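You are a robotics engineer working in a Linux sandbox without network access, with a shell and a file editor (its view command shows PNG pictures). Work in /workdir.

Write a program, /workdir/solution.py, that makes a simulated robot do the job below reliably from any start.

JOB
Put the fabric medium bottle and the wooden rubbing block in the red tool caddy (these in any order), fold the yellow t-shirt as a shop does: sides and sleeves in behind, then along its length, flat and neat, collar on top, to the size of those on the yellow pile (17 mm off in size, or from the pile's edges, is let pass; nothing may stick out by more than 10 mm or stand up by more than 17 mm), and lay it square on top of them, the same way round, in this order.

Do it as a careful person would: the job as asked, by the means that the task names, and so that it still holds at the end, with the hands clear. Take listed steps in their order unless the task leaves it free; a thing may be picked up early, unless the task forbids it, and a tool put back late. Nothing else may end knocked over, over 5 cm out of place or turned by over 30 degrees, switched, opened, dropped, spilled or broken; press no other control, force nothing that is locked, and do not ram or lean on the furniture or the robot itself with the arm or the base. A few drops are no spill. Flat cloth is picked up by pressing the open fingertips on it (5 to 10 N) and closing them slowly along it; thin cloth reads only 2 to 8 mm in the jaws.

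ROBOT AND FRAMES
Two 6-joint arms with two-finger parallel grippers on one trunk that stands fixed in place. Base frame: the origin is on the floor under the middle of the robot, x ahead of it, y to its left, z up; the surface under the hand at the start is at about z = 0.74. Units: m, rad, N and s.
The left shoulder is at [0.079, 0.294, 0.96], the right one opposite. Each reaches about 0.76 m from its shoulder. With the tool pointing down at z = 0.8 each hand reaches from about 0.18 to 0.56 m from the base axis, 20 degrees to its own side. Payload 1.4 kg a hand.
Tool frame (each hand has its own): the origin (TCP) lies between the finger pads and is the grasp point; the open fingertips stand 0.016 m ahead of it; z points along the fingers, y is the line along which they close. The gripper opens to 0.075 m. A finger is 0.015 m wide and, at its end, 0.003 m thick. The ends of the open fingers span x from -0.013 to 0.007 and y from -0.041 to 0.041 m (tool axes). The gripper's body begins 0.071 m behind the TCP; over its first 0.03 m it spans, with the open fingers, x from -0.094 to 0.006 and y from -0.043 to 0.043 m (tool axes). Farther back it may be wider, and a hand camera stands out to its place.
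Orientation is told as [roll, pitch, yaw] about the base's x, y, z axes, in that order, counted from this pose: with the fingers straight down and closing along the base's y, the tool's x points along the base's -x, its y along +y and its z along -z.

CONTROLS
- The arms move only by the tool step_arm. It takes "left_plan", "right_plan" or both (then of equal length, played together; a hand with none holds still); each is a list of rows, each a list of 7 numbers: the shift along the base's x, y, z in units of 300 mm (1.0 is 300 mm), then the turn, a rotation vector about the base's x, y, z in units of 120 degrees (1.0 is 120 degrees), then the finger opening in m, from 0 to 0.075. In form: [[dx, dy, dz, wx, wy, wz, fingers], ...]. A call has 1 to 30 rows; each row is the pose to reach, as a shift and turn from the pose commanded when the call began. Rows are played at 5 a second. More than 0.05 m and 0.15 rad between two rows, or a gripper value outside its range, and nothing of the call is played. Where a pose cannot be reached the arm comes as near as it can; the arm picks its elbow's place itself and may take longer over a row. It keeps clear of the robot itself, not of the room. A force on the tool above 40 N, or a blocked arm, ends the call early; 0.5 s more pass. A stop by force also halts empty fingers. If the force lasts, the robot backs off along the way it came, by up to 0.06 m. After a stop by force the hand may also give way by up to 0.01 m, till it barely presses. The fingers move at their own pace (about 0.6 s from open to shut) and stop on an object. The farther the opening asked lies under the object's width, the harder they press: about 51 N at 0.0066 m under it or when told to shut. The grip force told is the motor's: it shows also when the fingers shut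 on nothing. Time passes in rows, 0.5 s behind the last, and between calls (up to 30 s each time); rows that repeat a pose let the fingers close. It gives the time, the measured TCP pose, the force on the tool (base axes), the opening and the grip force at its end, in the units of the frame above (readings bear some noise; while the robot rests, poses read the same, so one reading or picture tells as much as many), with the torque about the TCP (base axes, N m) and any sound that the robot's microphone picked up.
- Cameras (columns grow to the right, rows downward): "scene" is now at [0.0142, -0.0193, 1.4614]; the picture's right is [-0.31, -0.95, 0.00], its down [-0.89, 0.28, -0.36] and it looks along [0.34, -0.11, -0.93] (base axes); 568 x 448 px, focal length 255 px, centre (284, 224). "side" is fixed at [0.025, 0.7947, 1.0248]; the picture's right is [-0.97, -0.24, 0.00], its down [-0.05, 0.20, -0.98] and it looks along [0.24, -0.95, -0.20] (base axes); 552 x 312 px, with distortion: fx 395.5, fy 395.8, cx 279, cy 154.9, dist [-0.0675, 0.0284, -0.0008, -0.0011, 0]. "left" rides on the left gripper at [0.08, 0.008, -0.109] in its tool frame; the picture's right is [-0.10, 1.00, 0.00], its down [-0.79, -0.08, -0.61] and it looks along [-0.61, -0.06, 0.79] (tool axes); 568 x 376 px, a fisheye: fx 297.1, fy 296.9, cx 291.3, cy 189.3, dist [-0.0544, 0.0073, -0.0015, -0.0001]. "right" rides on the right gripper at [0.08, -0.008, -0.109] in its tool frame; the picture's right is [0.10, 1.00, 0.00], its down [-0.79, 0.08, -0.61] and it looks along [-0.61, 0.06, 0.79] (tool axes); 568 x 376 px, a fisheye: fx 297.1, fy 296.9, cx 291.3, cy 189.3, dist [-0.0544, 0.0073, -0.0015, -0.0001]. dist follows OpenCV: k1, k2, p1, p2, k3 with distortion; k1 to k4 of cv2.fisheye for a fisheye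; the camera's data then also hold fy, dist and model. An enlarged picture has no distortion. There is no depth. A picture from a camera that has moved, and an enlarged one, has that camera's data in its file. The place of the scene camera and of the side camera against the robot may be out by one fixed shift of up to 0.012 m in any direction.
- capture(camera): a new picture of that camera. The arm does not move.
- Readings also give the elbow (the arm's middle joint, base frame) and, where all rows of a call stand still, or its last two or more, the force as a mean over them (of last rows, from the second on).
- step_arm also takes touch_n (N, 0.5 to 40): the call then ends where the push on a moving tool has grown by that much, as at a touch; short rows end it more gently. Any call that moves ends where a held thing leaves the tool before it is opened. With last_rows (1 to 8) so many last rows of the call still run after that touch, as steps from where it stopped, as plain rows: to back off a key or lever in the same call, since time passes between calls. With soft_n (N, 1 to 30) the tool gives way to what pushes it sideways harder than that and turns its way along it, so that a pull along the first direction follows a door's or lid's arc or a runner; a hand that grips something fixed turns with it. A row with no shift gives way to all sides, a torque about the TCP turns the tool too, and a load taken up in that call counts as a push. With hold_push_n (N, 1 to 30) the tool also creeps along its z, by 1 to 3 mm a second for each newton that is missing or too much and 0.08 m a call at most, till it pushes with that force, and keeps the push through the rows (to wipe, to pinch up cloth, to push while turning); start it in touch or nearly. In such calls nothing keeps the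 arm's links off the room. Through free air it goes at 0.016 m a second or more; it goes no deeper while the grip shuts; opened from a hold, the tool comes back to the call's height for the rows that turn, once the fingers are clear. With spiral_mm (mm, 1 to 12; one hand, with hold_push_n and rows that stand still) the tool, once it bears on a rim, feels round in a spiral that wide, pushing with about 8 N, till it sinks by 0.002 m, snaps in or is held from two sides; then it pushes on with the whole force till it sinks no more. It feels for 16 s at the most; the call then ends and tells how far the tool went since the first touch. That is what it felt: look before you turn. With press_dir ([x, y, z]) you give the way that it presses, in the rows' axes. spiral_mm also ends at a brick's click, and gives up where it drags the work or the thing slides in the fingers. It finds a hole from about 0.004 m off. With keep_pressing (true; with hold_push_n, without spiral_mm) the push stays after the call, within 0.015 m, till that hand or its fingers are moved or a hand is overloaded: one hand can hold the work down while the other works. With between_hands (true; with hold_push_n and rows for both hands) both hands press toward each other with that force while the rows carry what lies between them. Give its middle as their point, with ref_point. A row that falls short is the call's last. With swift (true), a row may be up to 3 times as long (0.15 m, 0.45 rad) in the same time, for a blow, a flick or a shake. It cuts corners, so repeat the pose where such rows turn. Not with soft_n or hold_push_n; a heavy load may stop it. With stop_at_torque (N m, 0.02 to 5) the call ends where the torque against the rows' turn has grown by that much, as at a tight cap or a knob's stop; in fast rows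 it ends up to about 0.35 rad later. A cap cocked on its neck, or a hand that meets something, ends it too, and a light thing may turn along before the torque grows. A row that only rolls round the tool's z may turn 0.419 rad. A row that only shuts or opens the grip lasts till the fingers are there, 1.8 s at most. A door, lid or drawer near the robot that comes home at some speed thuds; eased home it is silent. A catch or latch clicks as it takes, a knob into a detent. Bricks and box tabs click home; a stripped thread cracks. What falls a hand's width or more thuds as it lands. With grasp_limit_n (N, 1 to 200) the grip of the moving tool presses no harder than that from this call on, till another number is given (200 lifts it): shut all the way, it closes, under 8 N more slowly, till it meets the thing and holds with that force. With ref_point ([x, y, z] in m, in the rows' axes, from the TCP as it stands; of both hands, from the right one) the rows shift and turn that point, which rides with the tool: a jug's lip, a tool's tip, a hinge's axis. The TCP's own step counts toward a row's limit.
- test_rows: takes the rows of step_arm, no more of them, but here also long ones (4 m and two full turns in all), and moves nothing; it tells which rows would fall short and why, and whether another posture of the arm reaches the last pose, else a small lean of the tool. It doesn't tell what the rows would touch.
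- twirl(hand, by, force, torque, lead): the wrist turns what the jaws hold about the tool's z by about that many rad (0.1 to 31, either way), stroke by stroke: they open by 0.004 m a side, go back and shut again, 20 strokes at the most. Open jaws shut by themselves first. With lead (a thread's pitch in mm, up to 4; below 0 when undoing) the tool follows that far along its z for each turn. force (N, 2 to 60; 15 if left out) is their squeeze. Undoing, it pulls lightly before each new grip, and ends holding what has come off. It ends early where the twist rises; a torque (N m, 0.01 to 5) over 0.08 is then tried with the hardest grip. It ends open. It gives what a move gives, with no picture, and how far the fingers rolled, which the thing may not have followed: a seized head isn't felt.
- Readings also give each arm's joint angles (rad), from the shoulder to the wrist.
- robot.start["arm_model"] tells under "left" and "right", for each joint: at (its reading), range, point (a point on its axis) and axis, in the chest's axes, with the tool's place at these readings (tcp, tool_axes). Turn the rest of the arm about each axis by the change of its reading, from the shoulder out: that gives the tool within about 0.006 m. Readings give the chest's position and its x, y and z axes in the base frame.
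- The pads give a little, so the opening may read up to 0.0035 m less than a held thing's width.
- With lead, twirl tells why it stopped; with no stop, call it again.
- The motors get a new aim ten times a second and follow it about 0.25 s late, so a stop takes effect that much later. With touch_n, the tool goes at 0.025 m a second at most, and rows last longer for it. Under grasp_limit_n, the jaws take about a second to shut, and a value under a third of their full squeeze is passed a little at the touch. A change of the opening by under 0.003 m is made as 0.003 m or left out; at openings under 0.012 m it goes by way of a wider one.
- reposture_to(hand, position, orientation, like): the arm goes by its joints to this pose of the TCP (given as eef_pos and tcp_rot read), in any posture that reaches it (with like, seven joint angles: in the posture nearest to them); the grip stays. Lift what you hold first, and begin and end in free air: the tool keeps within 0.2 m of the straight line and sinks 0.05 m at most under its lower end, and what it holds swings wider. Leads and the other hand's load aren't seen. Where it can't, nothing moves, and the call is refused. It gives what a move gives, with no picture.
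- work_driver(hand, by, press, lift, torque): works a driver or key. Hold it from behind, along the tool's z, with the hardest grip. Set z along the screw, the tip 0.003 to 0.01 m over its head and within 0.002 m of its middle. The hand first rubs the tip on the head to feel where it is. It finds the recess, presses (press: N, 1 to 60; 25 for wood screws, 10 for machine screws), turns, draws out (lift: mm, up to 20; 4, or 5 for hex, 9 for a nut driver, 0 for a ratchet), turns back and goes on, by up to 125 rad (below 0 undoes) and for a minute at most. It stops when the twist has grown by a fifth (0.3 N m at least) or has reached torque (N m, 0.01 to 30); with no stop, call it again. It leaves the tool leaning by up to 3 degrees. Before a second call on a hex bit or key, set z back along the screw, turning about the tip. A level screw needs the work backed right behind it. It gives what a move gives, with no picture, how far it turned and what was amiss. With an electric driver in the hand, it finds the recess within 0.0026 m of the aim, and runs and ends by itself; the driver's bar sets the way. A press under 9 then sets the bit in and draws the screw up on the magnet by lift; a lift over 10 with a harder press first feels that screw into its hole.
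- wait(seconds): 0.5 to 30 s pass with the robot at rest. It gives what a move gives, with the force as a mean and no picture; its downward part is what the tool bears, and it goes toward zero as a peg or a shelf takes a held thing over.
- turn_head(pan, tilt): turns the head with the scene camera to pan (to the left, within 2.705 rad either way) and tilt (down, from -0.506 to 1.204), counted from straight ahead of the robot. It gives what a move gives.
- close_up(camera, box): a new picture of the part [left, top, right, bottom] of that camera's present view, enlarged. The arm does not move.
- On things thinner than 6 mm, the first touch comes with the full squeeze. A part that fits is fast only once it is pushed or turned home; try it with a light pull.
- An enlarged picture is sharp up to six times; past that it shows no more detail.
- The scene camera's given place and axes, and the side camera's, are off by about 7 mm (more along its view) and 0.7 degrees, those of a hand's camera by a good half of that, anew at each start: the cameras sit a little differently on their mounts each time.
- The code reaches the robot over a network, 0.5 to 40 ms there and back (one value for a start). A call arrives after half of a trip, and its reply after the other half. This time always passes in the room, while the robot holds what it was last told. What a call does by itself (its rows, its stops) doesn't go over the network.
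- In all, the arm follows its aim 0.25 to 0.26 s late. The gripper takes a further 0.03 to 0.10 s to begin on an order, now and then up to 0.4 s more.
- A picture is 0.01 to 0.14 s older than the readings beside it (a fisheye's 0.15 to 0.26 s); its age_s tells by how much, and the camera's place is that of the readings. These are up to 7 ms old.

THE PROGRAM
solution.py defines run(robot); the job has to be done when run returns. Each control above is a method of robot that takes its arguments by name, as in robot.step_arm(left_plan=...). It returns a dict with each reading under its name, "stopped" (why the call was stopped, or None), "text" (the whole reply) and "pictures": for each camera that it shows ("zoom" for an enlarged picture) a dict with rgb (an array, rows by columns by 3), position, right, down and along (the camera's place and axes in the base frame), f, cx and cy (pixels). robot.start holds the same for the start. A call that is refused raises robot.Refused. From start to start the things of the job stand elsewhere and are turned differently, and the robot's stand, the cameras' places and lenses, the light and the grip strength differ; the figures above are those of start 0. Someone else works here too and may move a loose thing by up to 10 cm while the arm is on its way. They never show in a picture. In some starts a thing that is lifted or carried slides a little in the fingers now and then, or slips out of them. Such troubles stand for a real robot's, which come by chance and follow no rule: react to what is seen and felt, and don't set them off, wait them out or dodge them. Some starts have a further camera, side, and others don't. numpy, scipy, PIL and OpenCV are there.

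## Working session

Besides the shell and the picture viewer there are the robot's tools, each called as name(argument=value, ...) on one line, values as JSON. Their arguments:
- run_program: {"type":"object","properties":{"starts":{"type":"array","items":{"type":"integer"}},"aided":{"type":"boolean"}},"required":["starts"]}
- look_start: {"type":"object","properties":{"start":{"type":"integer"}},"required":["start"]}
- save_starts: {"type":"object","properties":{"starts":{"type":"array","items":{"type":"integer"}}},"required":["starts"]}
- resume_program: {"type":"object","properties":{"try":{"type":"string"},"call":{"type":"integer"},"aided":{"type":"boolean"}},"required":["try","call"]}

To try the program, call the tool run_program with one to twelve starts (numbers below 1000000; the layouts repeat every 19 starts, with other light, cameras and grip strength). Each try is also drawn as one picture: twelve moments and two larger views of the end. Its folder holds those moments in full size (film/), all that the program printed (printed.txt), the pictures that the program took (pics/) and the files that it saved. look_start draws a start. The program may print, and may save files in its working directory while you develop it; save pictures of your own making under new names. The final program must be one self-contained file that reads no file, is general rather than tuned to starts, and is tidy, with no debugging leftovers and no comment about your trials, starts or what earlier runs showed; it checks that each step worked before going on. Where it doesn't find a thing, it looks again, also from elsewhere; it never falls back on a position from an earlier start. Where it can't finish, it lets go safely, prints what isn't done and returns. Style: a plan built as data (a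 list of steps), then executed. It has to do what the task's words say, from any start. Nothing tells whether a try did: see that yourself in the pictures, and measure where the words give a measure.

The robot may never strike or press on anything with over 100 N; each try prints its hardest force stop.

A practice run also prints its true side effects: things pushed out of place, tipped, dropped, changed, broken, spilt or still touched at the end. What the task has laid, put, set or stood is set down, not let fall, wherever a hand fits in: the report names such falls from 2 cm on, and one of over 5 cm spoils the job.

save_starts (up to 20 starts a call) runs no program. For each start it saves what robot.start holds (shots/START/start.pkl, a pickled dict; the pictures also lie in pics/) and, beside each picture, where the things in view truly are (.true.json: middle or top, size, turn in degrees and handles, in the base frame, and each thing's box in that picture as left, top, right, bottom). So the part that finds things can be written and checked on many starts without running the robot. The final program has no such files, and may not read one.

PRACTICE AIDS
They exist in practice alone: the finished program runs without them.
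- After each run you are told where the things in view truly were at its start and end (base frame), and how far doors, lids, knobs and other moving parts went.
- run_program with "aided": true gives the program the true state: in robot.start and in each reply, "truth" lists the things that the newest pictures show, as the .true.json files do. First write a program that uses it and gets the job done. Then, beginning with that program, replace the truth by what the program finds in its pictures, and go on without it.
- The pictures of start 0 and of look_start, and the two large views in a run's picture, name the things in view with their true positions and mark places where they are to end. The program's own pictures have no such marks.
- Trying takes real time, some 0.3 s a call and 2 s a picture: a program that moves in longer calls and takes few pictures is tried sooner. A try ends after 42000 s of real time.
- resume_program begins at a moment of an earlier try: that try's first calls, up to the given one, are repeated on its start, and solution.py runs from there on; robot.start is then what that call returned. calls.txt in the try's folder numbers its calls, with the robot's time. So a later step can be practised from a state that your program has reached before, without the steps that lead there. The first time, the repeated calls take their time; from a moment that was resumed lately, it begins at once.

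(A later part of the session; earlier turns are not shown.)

```bash
cd /workdir && sed -n '261,$p' src/f_fold.py
```

```text
def held_pose(hand, point, z, tilt=0):
    """A pose of a hand that holds the shirt across; a tilt swings its fingertips toward the collar."""
    yaw, pitch = (np.interp(point[0], CROSS_RANGE, angles) for angles in zip(*CROSS_LEANS[hand]))
    return Pose(raised(point, z), np.array([yaw, pitch, SIDES[hand] * tilt]), 0.0)


def pressing_lean(job, hand, point):
    """The (yaw, pitch) for pressing on the shirt at a point, with room left in the wrist to level the fingertips."""
    pose = held_pose(hand, point, CLOTH_Z + 0.005)
    return (job.arms.posture(hand, pose, PINCH_CHANGES[:500], rolls=(-4, 4), slack=0.012) or pose).lean[:2]


def pinch_across(job, u, outline, least, skew):
    """Pinches the folded shirt near both its sides. Returns where in its frame each hand holds it."""
    points = {hand: job.shirt.at((u, side * PINCH_ASIDE)) for hand, side in SIDES.items()}
    pinch(job, {hand: (point, *pressing_lean(job, hand, point)) for hand, point in points.items()},
          outline, least, raised(job.shirt.axes[0], 0.0), skew)
    return {hand: job.shirt.local(job.arms.measured(hand).tip) for hand in HANDS}


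def fold_length(job):
    """Lifts the middle of the shirt and lays the collar half over the hem half, whose end is left curled under."""
    width, outline = measure_strip(job)
    print("width", width, job.shirt, job.marks)  # DEV
    held = pinch_across(job, -FOLD_FROM_COLLAR, outline, FOUR_PLIES, skew=0.0015)
    print("held", held)  # DEV
    fold = job.shirt.shifted((-FOLD_FROM_COLLAR, 0))
    nearest = max(NEAREST_FOLD, job.table_edge + 0.02) - fold.origin[0]
    farthest = np.clip(nearest + FOLD_TRAVEL, *FOLD_ADVANCE)
    way = [(0.0, 0.03)] + [(farthest + u, height) for u, height in RISING] + [(nearest + u, height) for u, height in TUCKING]
    carry_cloth(job, {hand: [held_pose(hand, fold.at((u, held[hand][1] + 0.002 * side)), CLOTH_Z + height) for u, height in way]
                      for hand, side in SIDES.items()}, 0.03)
    job.hook("top")  # DEV
    job.shirt = job.shirt.shifted((nearest - RIDGE, 0))
    let_go(job, HANDS, -fold.axes[0])
    job.hook("folded")  # DEV


# ---------------------------------------------------------------- sliding

PILE_SPOTS, PILE_PRESS = [(0, 0), (-0.03, 0.015), (-0.05, 0.03)], 12
PACKET_SPOT, PACKET_PRESS = np.array([0.074, 0.05]), 5
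WORKING_ANGLE, WORKING_GAP = 2.0, 0.02
# How far from its place a thing that has been slid may lie: along it, across it and in degrees.
PILE_SLACK, PACKET_SLACK = np.array([(0.014, 0.014, 6), (0.015, 0.024, 9)])


def misplacement(frame, goal, slack=PILE_SLACK):
    """How many times the slack a frame lies from its goal."""
    return np.max(np.abs([*goal.local(frame.origin), frame.angle - goal.angle]) / slack)


def press_along(job, rows, force):
    """From just over the first row ({hand: pose}), presses on what lies there and slides it through the others."""
    arms = job.arms
    if arms.touch_down(rows[0], force):
        offsets = {hand: arms.measured(hand).tip - start.tip for hand, start in rows[0].items()}
        twists = {hand: arms.aim[hand].lean - start.lean for hand, start in rows[0].items()}
        for row in rows[1:] + rows[-1:]:
            misses = {hand: LEVEL @ (end.tip + offsets[hand] - arms.measured(hand).tip) for hand, end in row.items()}
            if max(map(np.linalg.norm, misses.values())) > 0.004:
                arms.play([{hand: Pose(arms.aim[hand].tip + misses[hand], end.lean + twists[hand], end.opening)
                            for hand, end in row.items()}], pace=0.02, hold_push_n=force, **DOWNWARD)
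    eased = {hand: replace(arms.aim[hand], tip=raised(arms.measured(hand).tip, arms.aim[hand].tip[2])) for hand in rows[0]}
    arms.play([eased, {hand: pose.shifted(0.04 * UP) for hand, pose in eased.items()}], pace=0.015)


def slide(job, rows, force):
    """Sets the fingertips on what lies at the first row, slides it through the others and takes the hands away."""
    arms = job.arms
    arms.move({hand: [start.shifted(0.08 * UP), start.shifted(0.035 * UP)] for hand, start in rows[0].items()})
    arms.play([{hand: arms.levelled(hand, start).shifted(0.015 * UP) for hand, start in rows[0].items()}])
    press_along(job, rows, force)
    arms.park(list(rows[0]))


def working_place(job):
    """Where the pile is put for the shirt to be laid on it: within reach of both hands, a hand's room from the caddy."""
    y = min(-0.09, job.arms.obstacles["caddy"][0][1] - FOLDED_WIDTH / 2 - 0.085)
    return Frame(np.array([max(0.357, job.table_edge + 0.06), y]), WORKING_ANGLE)


def behind_fold(job):
    """The place for the pile in line with the folded shirt."""
    return job.shirt.shifted((-job.packet_length - WORKING_GAP - FOLDED_LENGTH / 2, 0))


def packet_rows(job, goal):
    """Both hands' poses on the folded shirt as its fold goes to a frame. They lean all along as they have to there."""
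    fold = job.shirt.shifted((-job.packet_length, 0))
    leans = {hand: np.append(pressing_lean(job, hand, goal.at(PACKET_SPOT * (1, side))), 0) for hand, side in SIDES.items()}
    rows = []
    for part in np.linspace(0, 1, 2 + int(np.linalg.norm(goal.origin - fold.origin) / 0.045)):
        frame, spot = fold.towards(goal, part), PACKET_SPOT + (0, 0.002 * (part > 0))
        rows.append(job.arms.leaning({hand: Pose(raised(frame.at(spot * (1, side)), CLOTH_Z + 0.008), leans[hand], 0.02)
                                      for hand, side in SIDES.items()}))
    return rows


def push_shirt_out(job):
    """Slides the folded shirt outward with both hands, to make room for the pile between it and the robot."""
    place = working_place(job)
    goal = place.shifted((FOLDED_LENGTH / 2 + WORKING_GAP, 0))
    measure_packet(job)
    for tolerance in (1.0, 1.5, 2.5):
        slide(job, packet_rows(job, goal), PACKET_PRESS)
        job.shirt = goal.shifted((job.packet_length, 0))
        measure_packet(job)
        job.hook("pushed")  # DEV
        if misplacement(behind_fold(job), place, PACKET_SLACK) < tolerance:
            return
    raise Trouble("the shirt does not slide")


def pile_rows(job, frames):
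    """The right hand's poses on one spot of the pile as it goes through some frames, with the fingertips side by side."""
    for spot, yaw, pitch in itertools.product(PILE_SPOTS, (0, -10, 10, -20, 20), sorted(range(-20, 42, 4), key=abs)):
        poses = [Pose(raised(frame.at(spot), PILE_Z + 0.003), np.array([frame.angle + yaw, pitch, 0]), 0.075) for frame in frames]
        if all(job.arms.allows("right", pose.tip, pose.lean)[0] for pose in poses):
            return [{"right": pose} for pose in poses]
    raise Trouble("the pile is out of reach")


def fetch_pile(job):
    """Slides the pile in line with the shirt, behind its fold."""
    job.pile_home = see_pile(job, job.pile.origin)
    job.set_pile(job.pile_home, PILE_Z)
    goal = behind_fold(job)
    for tolerance in (1.0, 1.0, 2.2):
        beside = [goal.shifted((0, -0.22))] if goal.local(job.pile.origin)[1] < -0.25 else []
        slide(job, pile_rows(job, [job.pile, *beside, goal]), PILE_PRESS)
        job.set_pile(see_pile(job, goal.origin), PILE_Z)
        if misplacement(job.pile, goal) < tolerance:
            return
    raise Trouble("the pile does not come within reach of both hands")


# ---------------------------------------------------------------- onto the pile

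# How far from the fold it is pinched, and how far the fold ends up behind the hands.
FOLD_PINCH, FOLD_OVERRUN = 0.026, 0.03
# The way of the held fold as (distance short of its end, height over the pile, tilt of the hands): first so high that
# the shirt's ends climb the pile's edge, then down. It goes higher still if they take the pile along.
CLIMBING = [(0.19, 0.078, 15), (0.145, 0.078, 15), (0.1, 0.075, 15), (0.055, 0.058, 5)]
LANDING = [(0.022, 0.035, 0), (0.0, 0.016, 0)]
MORE_LIFT, MOST_LIFT, MOST_STEER = 0.025, 0.05, 6.0
# The way of the opening fingers that lays the pinched fold over, as (outward, up, opening).
SMOOTHING = [(0.012, 0.0, 0.03), (0.02, 0.01, 0.03), (0.034, 0.004, 0.03), (0.042, -0.004, 0.03), (0.042, 0.03, 0.03)]


def pile_view(job):
    return job.look(box_round(job.pile.origin, 0.19))


def near_end(job, view):
    """The edges of the pile's near end and print, which stay in view while the shirt is drawn on, in the pile's frame."""
    edges = chart(view, box_round(job.pile.origin, 0.16), PILE_Z - 0.007)
    outline = np.column_stack([job.pile.local(edges), edges[:, 2], edges[:, 3:] @ job.pile.axes.T])
    return outline[(outline[:, 0] < -0.06) & (abs(outline[:, 1]) < 0.11)]


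def follow_pile(job, pile_end):
    """Looks whether the pile's near end is where it was. If it is not, notes where the pile is and returns True."""
    view = pile_view(job)
    gaps, _ = cKDTree(near_end(job, view)[:, :2]).query(pile_end[abs(pile_end[:, 3]) > 0.7, :2])
    fit = np.mean(gaps < 0.004) < 0.35 and fit_outline(view, job.pile, pile_end, least=60)
    print("LAY still", np.mean(gaps < 0.004), len(gaps), fit)  # DEV
    if fit:
        job.set_pile(fit[0], PILE_Z)
    return bool(fit)


def fold_row(job, held, pile, short, height, tilt=0, steer=0.0):
    """The poses in which the hands hold the fold over a pile."""
    fold = Frame(pile.at((FOLD_OVERRUN - job.packet_length / 2 + short, 0)), pile.angle + steer)
    middle = (held["left"][0] + held["right"][0]) / 2
    return {hand: held_pose(hand, fold.at(held[hand] + (-middle, 0.002 * side)), PILE_Z + height, tilt) for hand, side in SIDES.items()}


def carry_fold(job, *rows):
    carry_cloth(job, {hand: [row[hand] for row in rows] for hand in HANDS}, 0.02)


def climb_pile(job, held, pile_end):
    """Draws the held shirt up the pile's edge. A pile that comes along is slid back under the hands."""
    place, lift = job.pile, 0.0
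    carry_fold(job, *({hand: held_pose(hand, job.shirt.at(held[hand]), z, tilt) for hand in HANDS}
                      for z, tilt in ((CLOTH_Z + 0.035, 0), (PILE_Z + CLIMBING[0][1], 15))))
    for short, height, tilt in CLIMBING:
        for _ in range(3):
            carry_fold(job, fold_row(job, held, job.pile, short, height + lift, tilt))
            job.hook("climb")  # DEV
            if not follow_pile(job, pile_end):
                break
            lift = min(lift + MORE_LIFT, MOST_LIFT)
            if misplacement(job.pile, place) > 0.8:
                rows = [fold_row(job, held, pile, min(short, 0.13), 0.02) for pile in (job.pile, place)]
                carry_fold(job, rows[0])
                press_along(job, rows, PILE_PRESS / 2)
                job.set_pile(place, PILE_Z)
                carry_fold(job, fold_row(job, held, place, short + 0.04, height + lift, tilt))
                follow_pile(job, pile_end)


def collar_miss(job, short):
    """How far from its place over the pile the collar of the held shirt is, along the pile and to its left."""
    goal = job.pile.shifted(job.marks[0] + (job.packet_length / 2 + short, 0))
    collar = find_neck(pile_view(job), goal.shifted((0.012, 0)), PILE_Z + 0.012)
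    print("LAY", job.pile, collar is not None and goal.local(collar))  # DEV
    return np.zeros(2) if collar is None else goal.local(collar)


def lay_on_pile(job):
    """Takes the folded shirt by its fold and draws it up onto the pile, which pulls both its halves straight."""
    length, pile_end = job.packet_length, near_end(job, pile_view(job))
    held = pinch_across(job, FOLD_PINCH - length, np.vstack([job.packet_edges, job.pile.place(PILE_OUTLINE)]), BOTH_PLIES, skew=0.004)
    print("held", held)  # DEV
    climb_pile(job, held, pile_end)
    steer = 0.0
    for (last, _, _), (short, height, tilt) in zip([CLIMBING[-1], *LANDING], LANDING):
        beyond, aside = collar_miss(job, last)
        steer = np.clip(steer - 0.8 * np.degrees(aside / length), -MOST_STEER, MOST_STEER)
        print("LAY steer", steer)  # DEV
        carry_fold(job, fold_row(job, held, job.pile, short or np.clip(-beyond / 2, -0.005, 0.01), height, tilt, steer))
        job.hook("over")  # DEV
    let_go(job, HANDS, -job.pile.axes[0], SMOOTHING)
    job.set_pile(job.pile, PILE_Z + PACKET_THICKNESS)
    job.hook("done")  # DEV


# ---------------------------------------------------------------- the pile's way back

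# How the hand may lean otherwise than square to the pile's left foot, where only its fingertips are to touch.
PUSH_CHANGES = np.array([(-yaw, pitch, 0) for yaw in range(0, 32, 2) for pitch in sorted(range(-8, 21, 2), key=abs)])
PUSH_STEP, PUSH_DOWN, PUSH_HEIGHT, PUSH_SPOT = 0.02, 4, 0.005, (0.003, FOLDED_WIDTH / 2 + 0.01)
# The sharpest turn that a pushed pile follows, in degrees a metre, and how far ahead it is steered.
SHARPEST_TURN, LOOK_AHEAD = 200, 0.12
NEAREST_PILE = PLATFORM[1][0] + FOLDED_LENGTH / 2 + 0.04


def stroke(job, goal, gap):
    """The right hand's poses for a push toward goal, from a gap beside the pile.

    A pushed pile goes square to the two fingertips, so it is steered like a cart, as far as the wrist turns.
    """
    poses, ahead, lane = [], job.pile.shifted((0, gap)), Frame(goal.origin, goal.angle / 2)
    for count in range(40):
        lean = np.array([90 + ahead.angle, -12 - min(count, 8), 0])
        pose = job.arms.posture("right", Pose(raised(ahead.at(PUSH_SPOT), TABLE_Z + 0.01), lean, 0.075), PUSH_CHANGES, slack=0.016)
        if pose is None:
            break
        poses.append(pose)
        end = Frame(ahead.origin, pose.lean[0] - 90)
        step = min(PUSH_STEP, -end.local(goal.origin)[1])
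        if step < 0.004:
            break
        astray = min(lane.local(end.origin)[0], end.origin[0] - NEAREST_PILE)
        turn = lane.angle - np.clip(np.degrees(astray / LOOK_AHEAD), -25, 25) - end.angle
        sharpest = SHARPEST_TURN * step * (count * PUSH_STEP >= gap)
        ahead = Frame(end.at((0, -step)), end.angle + np.clip(turn, -sharpest, sharpest))
    return poses


def feel_for_table(job, pose):
    """Sets the right fingertips down at a pose. Returns the height at which they meet something."""
    arms = job.arms
    arms.move({"right": [pose.shifted(0.11 * UP)]})
    arms.settle({"right": pose}, keep=LEVEL)
    arms.play([{"right": replace(arms.aim["right"], tip=raised(arms.aim["right"].tip, TABLE_Z + 0.016))}], pace=0.02)
    arms.touch_down(["right"], PUSH_DOWN)
    return arms.measured("right").tip[2]


def push_pile(job, goal):
    """Slides the pile toward goal with the fingertips against its foot, just over the table."""
    arms = job.arms
    room = arms.obstacles["caddy"][0][1] - job.pile.origin[1] - FOLDED_WIDTH / 2
    gap = np.clip(room - 0.06, 0.014, 0.04)
    for more, highest in ((0.0, 0.012), (0.016, 0.02)):
        poses = stroke(job, goal, gap + more)
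        if len(poses) < 3:
            raise Trouble("the hand does not get beside the pile")
        floor = feel_for_table(job, poses[0])
        if floor < TABLE_Z + highest:
            if arms.play([{"right": replace(pose, tip=raised(pose.tip, floor + PUSH_HEIGHT))} for pose in poses]):
                arms.settle({"right": poses[-1]}, keep=LEVEL)
            job.pile = Frame(arms.measured("right").tip[:2], arms.aim["right"].lean[0] - 90).shifted(np.negative(PUSH_SPOT))
            break
    arms.play([{"right": arms.aim["right"].shifted(raised(0.025 * unit(arms.aim["right"].lean[0]), 0.012))}])
    arms.park(["right"], rise=0.1)


def is_home(pile, home):
    return np.linalg.norm(pile.origin - home.origin) < 0.045 and abs(pile.angle - home.angle) < 25


def return_pile(job):
    """Slides the pile back to its place, and checks that by the print of the shirt that lies on top."""
    home, job.shirt = job.pile_home, None
    if home is None or is_home(job.pile, home):
        return
    job.arms.obstacles.pop("pile", None)
    marker, _ = see_print(job, job.pile.origin, job.pile_top)
    slip, twist = marker.local(job.pile.origin), job.pile.angle - marker.angle
    for _ in range(3):
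        if job.pile.local(home.origin)[1] > -0.035:
            break
        push_pile(job, home)
        print("PILE pushed", job.pile)  # DEV
        marker, _ = see_print(job, job.pile.origin, job.pile_top)
        job.pile = Frame(marker.at(slip), marker.angle + twist)
        print("PILE", job.pile, home)  # DEV
        job.hook("home")  # DEV
    if not is_home(job.pile, home):
        raise Trouble("the pile is not back in its place")
```

```bash
cd /workdir && cat src/c_find.py && cat dev/ed.py && cat dev/build.sh && cat solution.py
```

```text
# ---------------------------------------------------------------- finding things

# The left half of the flat shirt: u from the hem to the collar, v from the middle line.
HALF_SHIRT = np.array([(0, 0), (0, 0.1665), (0.2605, 0.1665), (0.2463, 0.2037), (0.336, 0.26), (0.345, 0.255),
                       (0.398, 0.1645), (0.4263, 0.0943), (0.4364, 0.0683), (0.4496, 0.0544),
                       (0.438, 0.035), (0.434, 0)])
SHIRT_OUTLINE = trace(np.vstack([HALF_SHIRT * [1, -1], HALF_SHIRT[-2::-1]]), CLOTH_Z)
SHIRT_LENGTH, SHIRT_MIDDLE, PRINT_ON_SHIRT = 0.45, np.array([0.227, 0.0]), np.array([0.276, 0.017])
PRINT_FROM_COLLAR = PRINT_ON_SHIRT - (SHIRT_LENGTH, 0)

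# A shirt of the pile, from its middle: its four sides and the oval of its print.
FOLDED_LENGTH, FOLDED_WIDTH = 0.227, 0.184
PRINT_ON_PILE, PRINT_RADII = np.array([-0.057, 0.017]), np.array([0.0355, 0.057])
CIRCLE = unit(np.arange(0, 360, 2)).T
# What the cameras see of the pile against the table: its right side and its collar; and its print.
PILE_RIM = [(-0.09, -0.087), (-0.07, -0.09), (-0.01, -0.094), (0.087, -0.091), (0.0914, -0.085), (0.099, -0.058),
            (0.109, -0.044), (0.102, -0.025), (0.0974, 0.002), (0.102, 0.035), (0.1095, 0.053), (0.103, 0.06)]
PILE_OUTLINE = np.vstack([trace(PILE_RIM, PILE_Z - 0.009), trace(PRINT_ON_PILE + CIRCLE[::-1] * PRINT_RADII, PILE_Z - 0.002, 1)])
# The seam round the front of the neck, from the point between the collar's tips.
NECK_SEAM = 0.061 * unit(np.arange(104, 257, 2)).T - (0.0075, 0)

CADDY_SIZE, CADDY_HEIGHT = np.array([0.19, 0.13]), 0.04


def cloth_patches(view, box, heights, least_area, cell=0.001):
    cloth = view.colour("cloth") | view.colour("orange")
    if not cloth.any():
        return []
    lit = view.light > np.percentile(view.light[cloth], 75) - 1.0
    return view.patches(ndimage.binary_closing(cloth & lit, iterations=2), box, heights, least_area, cell)


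def guess_shirt(view):
    """A rough frame for the flat shirt: the origin in the middle of the hem, u toward the collar."""
    patches = cloth_patches(view, TABLE_AREA, [CLOTH_Z], 0.12, cell=0.003)
    if not patches:
        return None
    edges = cKDTree(chart(view, box_round(patches[0], 0.02), CLOTH_Z)[:, :2])
    frames = [Frame(patches[0].mean(0), angle).shifted(-SHIRT_MIDDLE) for angle in range(-180, 180, 4)]
    return min(frames, key=lambda frame: np.minimum(edges.query(frame.at(SHIRT_OUTLINE[::4, :2]))[0], 0.03).mean())


def fit_outline(view, guess, outline, tilt=1e-4, least=200):
    """The frame in which an outline lies on the cloth, and the error in the camera's height and tilt that it shows."""
    fit = register(view, guess.place(outline), view.position, np.diag([0.03, 0.03, tilt, tilt, tilt, 0.1]) ** 2)
    if fit.matched < least:
        return None
    turn, foot = -np.degrees(fit.motion[5]), view.position[:2]
    frame = Frame(Frame(foot, turn).at(guess.origin - foot - fit.motion[:2]), guess.angle + turn)
    return frame, fit.motion * [0, 0, 1, 1, 1, 0]


def find_prints(view, box, z):
    """The frames of the blue ovals on the shirts' chests: u toward the collar, the long axis along v."""
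    on_cloth = ndimage.binary_fill_holes(view.colour("cloth") | view.colour("orange"))
    for oval in view.patches(ndimage.binary_closing(view.colour("print") & on_cloth, iterations=2), box, [z], 0.004):
        spreads, axes = np.linalg.eigh(np.cov(oval.T))
        if 2 * np.sqrt(spreads[1]) < 1.3 * PRINT_RADII[1]:
            yield Frame(oval.mean(0), (heading(axes[:, 0]) + 90) % 180 - 90)


def find_collar(view, guess, z):
    """The point between the collar's tips, which lie on the table near the origin of a frame."""
    patches = cloth_patches(view, box_round(guess.origin, 0.13), [z], 0.002)
    if not patches:
        raise Trouble("the collar is not in view")
    points = np.vstack(patches)
    for _ in range(2):
        u, v = guess.local(points).T
        tips = [points[np.where((abs(side * v - 0.055) < 0.028) & (u < 0.07), u, -1).argmax()] for side in (1, -1)]
        guess = Frame(np.mean(tips, 0), guess.angle)
    return guess.origin


def find_neck(view, guess, z, reach=0.05):
    """The same point, found by the seam round the neck, which may be half hidden and lie over other cloth."""
    grid = guess.at(grid_over(box_round([0, 0], reach + 0.08), 0.001))
    light = cv2.GaussianBlur(view.laid(view.light, grid, z), (0, 0), 0.7)
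    cloth = ndimage.binary_erosion(view.laid(view.colour("cloth"), grid, z) > 0.5, iterations=4)
    seams = np.minimum(cv2.morphologyEx(light, cv2.MORPH_BLACKHAT, np.ones((5, 5))), 0.1) * cloth
    seams = cv2.GaussianBlur(seams, (0, 0), 1.8) - cv2.GaussianBlur(seams, (0, 0), 5)
    votes = np.mean([np.roll(seams, -shift, (0, 1)) for shift in np.round(NECK_SEAM * 1000).astype(int)], 0)[80:-80, 80:-80]
    print("votes", votes.max())  # DEV
    return grid[80:-80, 80:-80].reshape(-1, 2)[votes.argmax()] if votes.max() > 0.005 else None


def find_caddy(view, box):
    for patch in view.patches(ndimage.binary_closing(view.colour("caddy"), iterations=3), box,
                              [TABLE_Z + 0.008, TABLE_Z + CADDY_HEIGHT - 0.002], 0.008, cell=0.002):
        frame, *size = rectangle(patch)
        if np.abs(size - CADDY_SIZE).max() < 0.028:
            return frame
    return None


def find_bottle(view, box):
    """The frame of the standing bottle, found by its cap, the brightest pink patch."""
    caps = [patch for patch in view.patches(view.colour("cap"), box, [TABLE_Z + 0.094, TABLE_Z + 0.1], 0.00015)
            if rectangle(patch)[1] < 0.04]
    caps.sort(key=lambda patch: view.sample(view.light, raised(patch, TABLE_Z + 0.1)).mean())
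    return Frame(caps[-1].mean(0), 0.0) if caps else None


def find_block(view, box):
    """The frame of the block, u along its length."""
    wood = ndimage.binary_closing(view.colour("wood") & ~view.colour("cloth"), iterations=2)
    for patch in view.patches(wood, box, [TABLE_Z + 0.024, TABLE_Z + 0.034], 0.0015):
        frame, length, width = rectangle(patch)
        if 0.05 < length < 0.09 and 0.028 < width < 0.058:
            return frame
    return None
import re
def sub(f,a,b,n=1):
    s=open(f).read(); assert s.count(a)>=1,(f,a); 
    if n==1: assert s.count(a)==1,(f,a,s.count(a))
    open(f,'w').write(s.replace(a,b))
def between(f,a,b,new):
    s=open(f).read(); i=s.index(a); j=s.index(b,i) if b else len(s)
    open(f,'w').write(s[:i]+new+s[j:])
#!/bin/sh
cd /workdir && cat src/[a-z]_*.py > main.py && grep -v '# DEV$' main.py > dev/final.py && python3 -c "import main" && (cd dev && python3 -c "import final")
import sys; sys.path.insert(0,'/workdir/dev')
from harness import *
def side(spy,pts):
    if 'sv' not in spy.__dict__:
        try: spy.sv=M.View(spy.capture(camera='side')['pictures']['side'])
        except spy.Refused: spy.sv=None
    if spy.sv is None: return
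    px=spy.sv.project(np.array(pts)); lo=np.clip(px.min(0),0,(500,280)).astype(int); hi=np.clip(px.max(0),lo+30,(552,312)).astype(int)
    try: spy.close_up(camera='side',box=[*lo.tolist(),*hi.tolist()])
    except Exception as e: log('side failed',e)
def hook(job,tag):
    spy=job.robot; log('HOOK',tag)
    if tag=='strip': side(spy,[(.2,-.04,.72),(.75,-.04,.72),(.2,-.2,.85)])
    elif tag=='top':
        x,y=job.arms.aim['left'].tip[:2]
        side(spy,[(x-.06,y+.05,.73),(x+.28,y+.05,.73),(x-.06,y-.15,.86),(x+.28,y-.15,.86)])
    else:
        x,y=job.pile.origin if tag in('laid','done','home','over','climb') else job.shirt.at((-.115,0))
        d=.3 if tag in('over','climb') else .16
        side(spy,[(x-.16,y+.1,.73),(x+d,y+.1,.73),(x-.16,y-.1,.88),(x+d,y-.1,.88)])
        if tag in('done',): job.look((x-.17,x+.17,y-.17,y+.17))
    spy.wait(seconds=.5); truth(spy,tag)
M.Job.hook=hook
def run(robot):
    drive(robot)
```

```bash
cd /workdir && cat src/b_view.py && cat dev/harness.py
```

```text
# ---------------------------------------------------------------- pictures

# Each colour is a test on log(red / green) and log(green / blue), balanced on the green table top.
TABLE_COLOUR = (-0.28, 0.28)
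COLOURS = {
    "table": lambda red, yellow: (red < -0.11) & (yellow > 0.08) & (yellow < 0.55),
    "cool": lambda red, yellow: (red < -0.08) & (yellow < 0.55),
    "cloth": lambda red, yellow: (red > -0.1) & (yellow > 0.54) & (yellow - red > 0.42),
    "orange": lambda red, yellow: (red > 0.3) & (yellow > 0.45),
    "print": lambda red, yellow: (red < 0.12) & (yellow < 0.28),
    "caddy": lambda red, yellow: (red > 0.55) & (yellow > -0.05) & (yellow < 0.55),
    "cap": lambda red, yellow: (red > 0.22) & (yellow < -0.04),
    "wood": lambda red, yellow: (red > 0.04) & (red < 0.55) & (yellow > 0.24) & (yellow < 0.66) & (abs(yellow - red - 0.26) < 0.26),
}


def down_to(rise, rays):
    """How far some rays have gone in the plane when they have risen by so much."""
    return rays[..., :2] * rise / np.minimum(rays[..., 2:], -1e-3)


class View:
    """A picture with its camera."""

    def __init__(self, picture):
        self.position = np.array(picture["position"], float)
        self.axes = np.array([picture[name] for name in ("right", "down", "along")], float)
        self.focal = np.array([picture["f"], picture.get("fy", picture["f"])], float)
        self.centre = np.array([picture["cx"], picture["cy"]], float)
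        self.fisheye = picture["dist"] if picture.get("model") == "fisheye" else None
        logs = np.log(cv2.GaussianBlur(np.asarray(picture["rgb"], np.float32), (0, 0), 0.9) + 4)
        self.light = logs.mean(2)
        self.redness = logs[..., 0] - logs[..., 1]
        self.yellowness = logs[..., 1] - logs[..., 2]
        table = self.colour("table")
        if table.mean() > 0.02:
            self.redness += TABLE_COLOUR[0] - np.median(self.redness[table])
            self.yellowness += TABLE_COLOUR[1] - np.median(self.yellowness[table])
        overexposed = logs[..., 0] > np.log(252)
        self.redness[overexposed] = np.maximum(self.redness[overexposed], 0.1)

    def moved(self, motion, about):
        """The same picture, its camera shifted by motion[:3] and turned about a point by motion[3:]."""
        turn = Rotation.from_rotvec(motion[3:]).as_matrix()
        view = copy.copy(self)
        view.position = about + turn @ (self.position - about) + motion[:3]
        view.axes = self.axes @ turn.T
        return view

    def _lens(self, angle):
        return angle * (1 + sum(k * angle ** (2 * i + 2) for i, k in enumerate(self.fisheye)))

    def project(self, points):
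        seen = (np.asarray(points, float) - self.position) @ self.axes.T
        if self.fisheye is None:
            return self.centre + self.focal * seen[..., :2] / np.maximum(seen[..., 2:], 1e-4)
        radius = np.linalg.norm(seen[..., :2], axis=-1, keepdims=True) + 1e-12
        angle = np.minimum(np.arctan2(radius, seen[..., 2:]), 1.6)
        return self.centre + self.focal * seen[..., :2] / radius * self._lens(angle)

    def rays(self, pixels):
        """The directions in which some pixels look."""
        rays = (pixels - self.centre) / self.focal
        if self.fisheye is None:
            return raised(rays, 1.0) @ self.axes
        radius = np.linalg.norm(rays, axis=-1, keepdims=True) + 1e-12
        angles = np.linspace(0, 1.6, 400)
        angle = np.interp(radius, self._lens(angles), angles)
        return np.concatenate([rays / radius * np.sin(angle), np.cos(angle)], -1) @ self.axes

    def ground(self, pixels, z):
        """Where the rays of some pixels meet the level z."""
        return self.position[:2] + down_to(z - self.position[2], self.rays(pixels))

    def sample(self, image, points):
        """What an image of this view holds at some points in space."""
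        columns, rows = self.project(points).astype(int).T
        return image.take(np.ravel_multi_index((rows, columns), image.shape, mode="clip"))

    def colour(self, name):
        """The pixels of one of the COLOURS."""
        return COLOURS[name](self.redness, self.yellowness) & (self.light > np.log(24))

    def laid(self, image, grid, z):
        """An image of this view, laid out on a grid of plane points at height z."""
        pixels = (self.project(raised(grid, z)) - 0.5).astype(np.float32)
        return cv2.remap(image.astype(np.float32), pixels[..., 0], pixels[..., 1], cv2.INTER_LINEAR)

    def patches(self, mask, box, heights, least_area, cell=0.001):
        """Connected sets of plane points that show on the mask at all the heights, the largest first."""
        grid = grid_over(box, cell)
        hit = np.all([self.laid(mask, grid, z) > 0.5 for z in heights], 0)
        hit = ndimage.binary_opening(ndimage.binary_fill_holes(hit), iterations=2)
        labels, _ = ndimage.label(hit)
        areas = np.bincount(labels.ravel())[1:] * cell ** 2
        return [grid[labels == k + 1] for k in np.argsort(-areas) if areas[k] >= least_area]

    def cloth_edges(self):
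        """Where the yellow cloth meets the green table or the blue print: rows of a pixel and the way into the cloth."""
        yellow = ndimage.binary_erosion(self.colour("cloth") & (self.light > np.log(45)), iterations=2)
        if not yellow.any():
            return np.zeros((0, 4))
        warmth = self.redness + self.yellowness
        level = warmth - np.median(warmth[yellow]) + 0.5
        cool = ndimage.binary_erosion(self.colour("cool"))
        near = ndimage.maximum_filter(yellow, 13) & ndimage.maximum_filter(cool, 33)
        inward = normed(np.stack(np.gradient(cv2.GaussianBlur(level, (0, 0), 1.5))[::-1], -1))
        here, found = level[:-1, :-1], []
        for step, there in (((1, 0), level[:-1, 1:]), ((0, 1), level[1:, :-1])):
            rows, columns = np.nonzero((here * there < 0) & near[:-1, :-1])
            part = here[rows, columns] / (here[rows, columns] - there[rows, columns])
            found.append(np.hstack([np.stack([columns, rows], -1) + 0.5 + np.outer(part, step), inward[rows, columns]]))
        return np.concatenate(found)

    def outline(self, edges, z):
        """Edges of the picture as an outline at height z."""
        points = self.ground(edges[:, :2], z)
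        along = self.ground(edges[:, :2] + edges[:, :1:-1] * [-1, 1], z) - points
        return np.hstack([raised(points, z), normed(along)[:, ::-1] * [-1, 1]])

    def fingertip(self, guess, reach=36):
        """The pixel at the top of the dark finger that stands up near a guess."""
        left, top = (guess - reach).astype(int)
        light = np.exp(self.light[top:top + 3 * reach, left:left + 2 * reach])
        dark = np.percentile(light, 6)
        labels, _ = ndimage.label(light < dark + 0.45 * (np.percentile(light[:reach // 2], 25) - dark))
        rows, columns = np.nonzero(labels == np.bincount(labels[-1], minlength=2)[1:].argmax() + 1)
        return np.array([left + columns[rows < rows.min() + 3].mean(), top + rows.min()]) + 0.5 if len(rows) else guess


def camera_shift(view, fingertips):
    """How far a hand's camera sits from its given place, to judge by its two fingertips; None if they are unclear."""
    expected = view.project(fingertips)
    misses = (np.array([view.fingertip(pixel) for pixel in expected]) - expected).ravel()
    slopes = np.stack([(view.project(fingertips - nudge) - expected).ravel() / 0.001 for nudge in np.eye(3) * 0.001], 1)
    shift = np.linalg.solve(slopes.T @ slopes + np.eye(3) / 0.005 ** 2, slopes.T @ misses)
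    return shift if np.abs(misses - slopes @ shift).max() < 2 and np.linalg.norm(shift) < 0.025 else None


@dataclass(frozen=True)
class Fit:
    """A motion of a camera that lays an outline on the edges that it shows; `knowledge` is the inverse of its covariance."""
    motion: np.ndarray
    knowledge: np.ndarray
    matched: int
    cost: float


def rough_motions(view, edges, outline, about, doubt):
    """Of many likely motions of a camera, the few that bring most edge pixels near an outline."""
    spread = np.sqrt(np.diag(doubt))
    if spread.max() < 0.019:
        return []
    motions = np.random.default_rng(0).uniform(-3, 3, (1500, 6)) * np.where(spread > 0.019, spread, 0)
    turns = Rotation.from_rotvec(motions[:, 3:]).as_matrix()
    places = (about + turns @ (view.position - about) + motions[:, :3])[:, None]
    rises, edges = outline[:, 2].mean() - places[..., 2:], edges[::1 + len(edges) // 150]
    runs = down_to(rises, view.rays(edges[:, :2]) @ turns.transpose(0, 2, 1))
    inward = np.broadcast_to(view.outline(edges, CLOTH_Z)[:, 3:], runs.shape)
    gaps, _ = cKDTree(outline[:, [0, 1, 3, 4]] * [1, 1, 0.01, 0.01]).query(
        np.dstack([places[..., :2] + runs, 0.01 * inward]), distance_upper_bound=0.06)
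    angles = gaps / np.hypot(np.linalg.norm(runs, axis=2), rises[..., 0])
    costs = np.minimum(angles / 0.05, 1).mean(1) + 0.004 * np.square(motions / spread).sum(1)
    return motions[costs.argsort()[:4]]


def refined(motion, view, edges, outline, about, doubt, noise):
    """The best fit near a given motion."""
    prior, onward = np.linalg.inv(doubt), raised(outline[:, :2:-1] * [0.001, -0.001], 0.0)
    for slack in (14, 10, 7, 7, 5, 5, 3.5, 3.5, 2.5, 2.5):
        now = view.moved(motion, about)
        pixels = now.project(outline[:, :3])
        normals = normed(now.project(outline[:, :3] + onward) - pixels)[:, ::-1] * [1, -1]
        gaps, nearest = cKDTree(np.hstack([pixels, 10 * normals])).query(edges * [1, 1, 10, 10])
        points, pixels, normals = outline[nearest, :3], pixels[nearest], normals[nearest]
        misses = ((edges[:, :2] - pixels) * normals).sum(1)
        gaps = np.maximum(abs(misses), gaps - 4)
        slopes = np.stack([((view.moved(motion + nudge, about).project(points) - pixels) * normals).sum(1) / 1e-4
                           for nudge in np.eye(6) * 1e-4], 1)
        weights = (noise * np.hypot(1, 0.0027 * slopes[:, 2]) * (1 + (gaps / slack) ** 2)) ** -2
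        knowledge = slopes.T @ (slopes * weights[:, None])
        motion = motion + np.linalg.solve(knowledge + prior, slopes.T @ (weights * misses) - prior @ motion)
    return Fit(motion, knowledge, 2 * int((gaps < 2.5).sum()), np.minimum(gaps / 5, 1).sum() + 2 * motion @ prior @ motion)


def register(view, outline, about, doubt, noise=3.0):
    """The best fit of an outline. doubt is the covariance of the camera's motion, noise that of an edge, in pixels."""
    edges = view.cloth_edges()[::2]
    if len(edges) < 20:
        return Fit(np.zeros(6), np.zeros((6, 6)), 0, np.inf)
    return min((refined(start, view, edges, outline, about, doubt, noise)
                for start in (np.zeros(6), *rough_motions(view, edges, outline, about, doubt))), key=lambda fit: fit.cost)


def chart(view, box, z):
    """The cloth edges that a view shows inside a box, as an outline at height z."""
    outline = view.outline(view.cloth_edges(), z)
    outline = outline[(outline[:, :2] > box[::2]).all(1) & (outline[:, :2] < box[1::2]).all(1)]
    return outline[np.unique(np.round(outline[:, :2] / 0.0015), axis=0, return_index=True)[1]]
"""dev wrapper: logs every call, pickles the job after each step, can resume."""
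import sys,os,re,time,pickle,builtins,traceback,shutil,inspect
import numpy as np
sys.path.insert(0,'/workdir')
shutil.copy('/workdir/main.py','main_used.py')
import main as M
np.set_printoptions(precision=4,suppress=True,linewidth=200)
LOG=open('log.txt','a',buffering=1)
def log(*a): builtins.print(*a,file=LOG)
M.print=log
START=int(re.findall(r'start(\d+)',os.getcwd())[0])
class Spy:
    def __init__(s,robot): s.r=robot; s.Refused=robot.Refused; s.start=robot.start; s.n=0; s.t0=time.time(); s.job=None; s.T={}; s.pend=None; s.note(robot.start)
    def note(s,r):
        for t in r.get('truth') or []:
            n=t['name']
            if 'folded' in n: n='pile' if t['centre'][2]>0.76 else 'pile0'
            s.T[n]=t
    def flush(s):
        if s.pend:
            tag,hs,r=s.pend; s.pend=None; a=s.job.arms
            for h in hs:
                m=a.measured(h)
                log(f"{tag} {h[0].upper()} p={m.tip} e={np.round((m.tip-a.aim[h].tip)*1000).astype(int)} lean={np.round(m.lean).astype(int)} F={r[h+'_wrist_force']} w={r[h+'_width']} g={r[h+'_gripper_force']}")
            extra=[t for t in r['text'].split('\n') if not t.startswith(('clock','left_','right_','chest','head')) and 'joints allow' not in t and not t.startswith('stops so far')]
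            if extra or r['stopped']: log('    !',r['stopped'],extra)
    def __getattr__(s,name):
        f=getattr(s.r,name)
        def g(**kw):
            s.flush()
            r=f(**kw); s.n+=1; s.note(r)
            st=[x.function for x in inspect.stack(0) if x.filename.endswith('main.py') and x.function not in('play','<genexpr>','<dictcomp>')]
            tag=f"#{s.n} t={r.get('clock')} rt={time.time()-s.t0:.0f} {'<'.join(st[:2])}"
            if name=='step_arm':
                hs=[h for h in M.HANDS if h+'_plan' in kw]; s.pend=(tag+f" n={len(kw[hs[0]+'_plan'])}",hs,r)
            elif name=='test_rows':
                if 'fall short' in r['text']: log(tag,'TEST',r['text'][:300])
            else: log(tag,name,kw)
            return r
        return g
def wrap(name):
    f=getattr(M,name)
    def g(*a,**k):
        r=f(*a,**k)
        d=r
        if name=='measure_packet': d=(a[0].shirt,round(a[0].packet_length,4))
        if name=='register': d=((r.motion*[1000,1000,1000,57,57,57]).round(1),r.matched)
        log('   >',name,d); return r
    setattr(M,name,g)
for n in 'register see_pile find_caddy measure_packet measure_shirt look_for hover_over'.split():
    if hasattr(M,n): wrap(n)
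def truth(spy,tag=''):
    for k in('yellow t-shirt','pile','pile0'):
        if k in spy.T: log('TRUTH',tag,k,{a:b for a,b in spy.T[k].items() if a not in('name','box','size','foot_top_z')})
def drive(robot,steps=None,resume=None,after=None):
    spy=Spy(robot); job=M.Job(spy); spy.job=job
    if resume:
        d=pickle.load(open(resume,'rb')); spy.n=d.pop('n'); job.__dict__.update(d); job.robot=spy; job.arms.robot=spy
    for k,(name,action,*args) in enumerate(M.PLAN):
        if steps is not None and k not in steps: continue
        log('=====',k,name)
        try: action(job,*args)
        except Exception as e:
            spy.flush(); log('FAILED',traceback.format_exc()); print('FAILED at',k,repr(e))
            try:
                job.arms.grip(M.HANDS,0.03); job.arms.park(); job.look((0.17,0.75,-0.5,0.2)); truth(spy)
            except Exception: log(traceback.format_exc())
            return job
        spy.flush(); log('errors',{h:np.r_[e[:3]*1000,np.degrees(e[3:])].round(1) for h,e in job.arms.errors.items()}); truth(spy,'(last seen)')
        job.robot=job.arms.robot=None
        pickle.dump(dict(job.__dict__,n=spy.n),open(f'state{k}.pkl','wb')); job.robot=job.arms.robot=spy
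        log('saved',k,'at call',spy.n)
        if after: after(k,job,spy)
    return job
```

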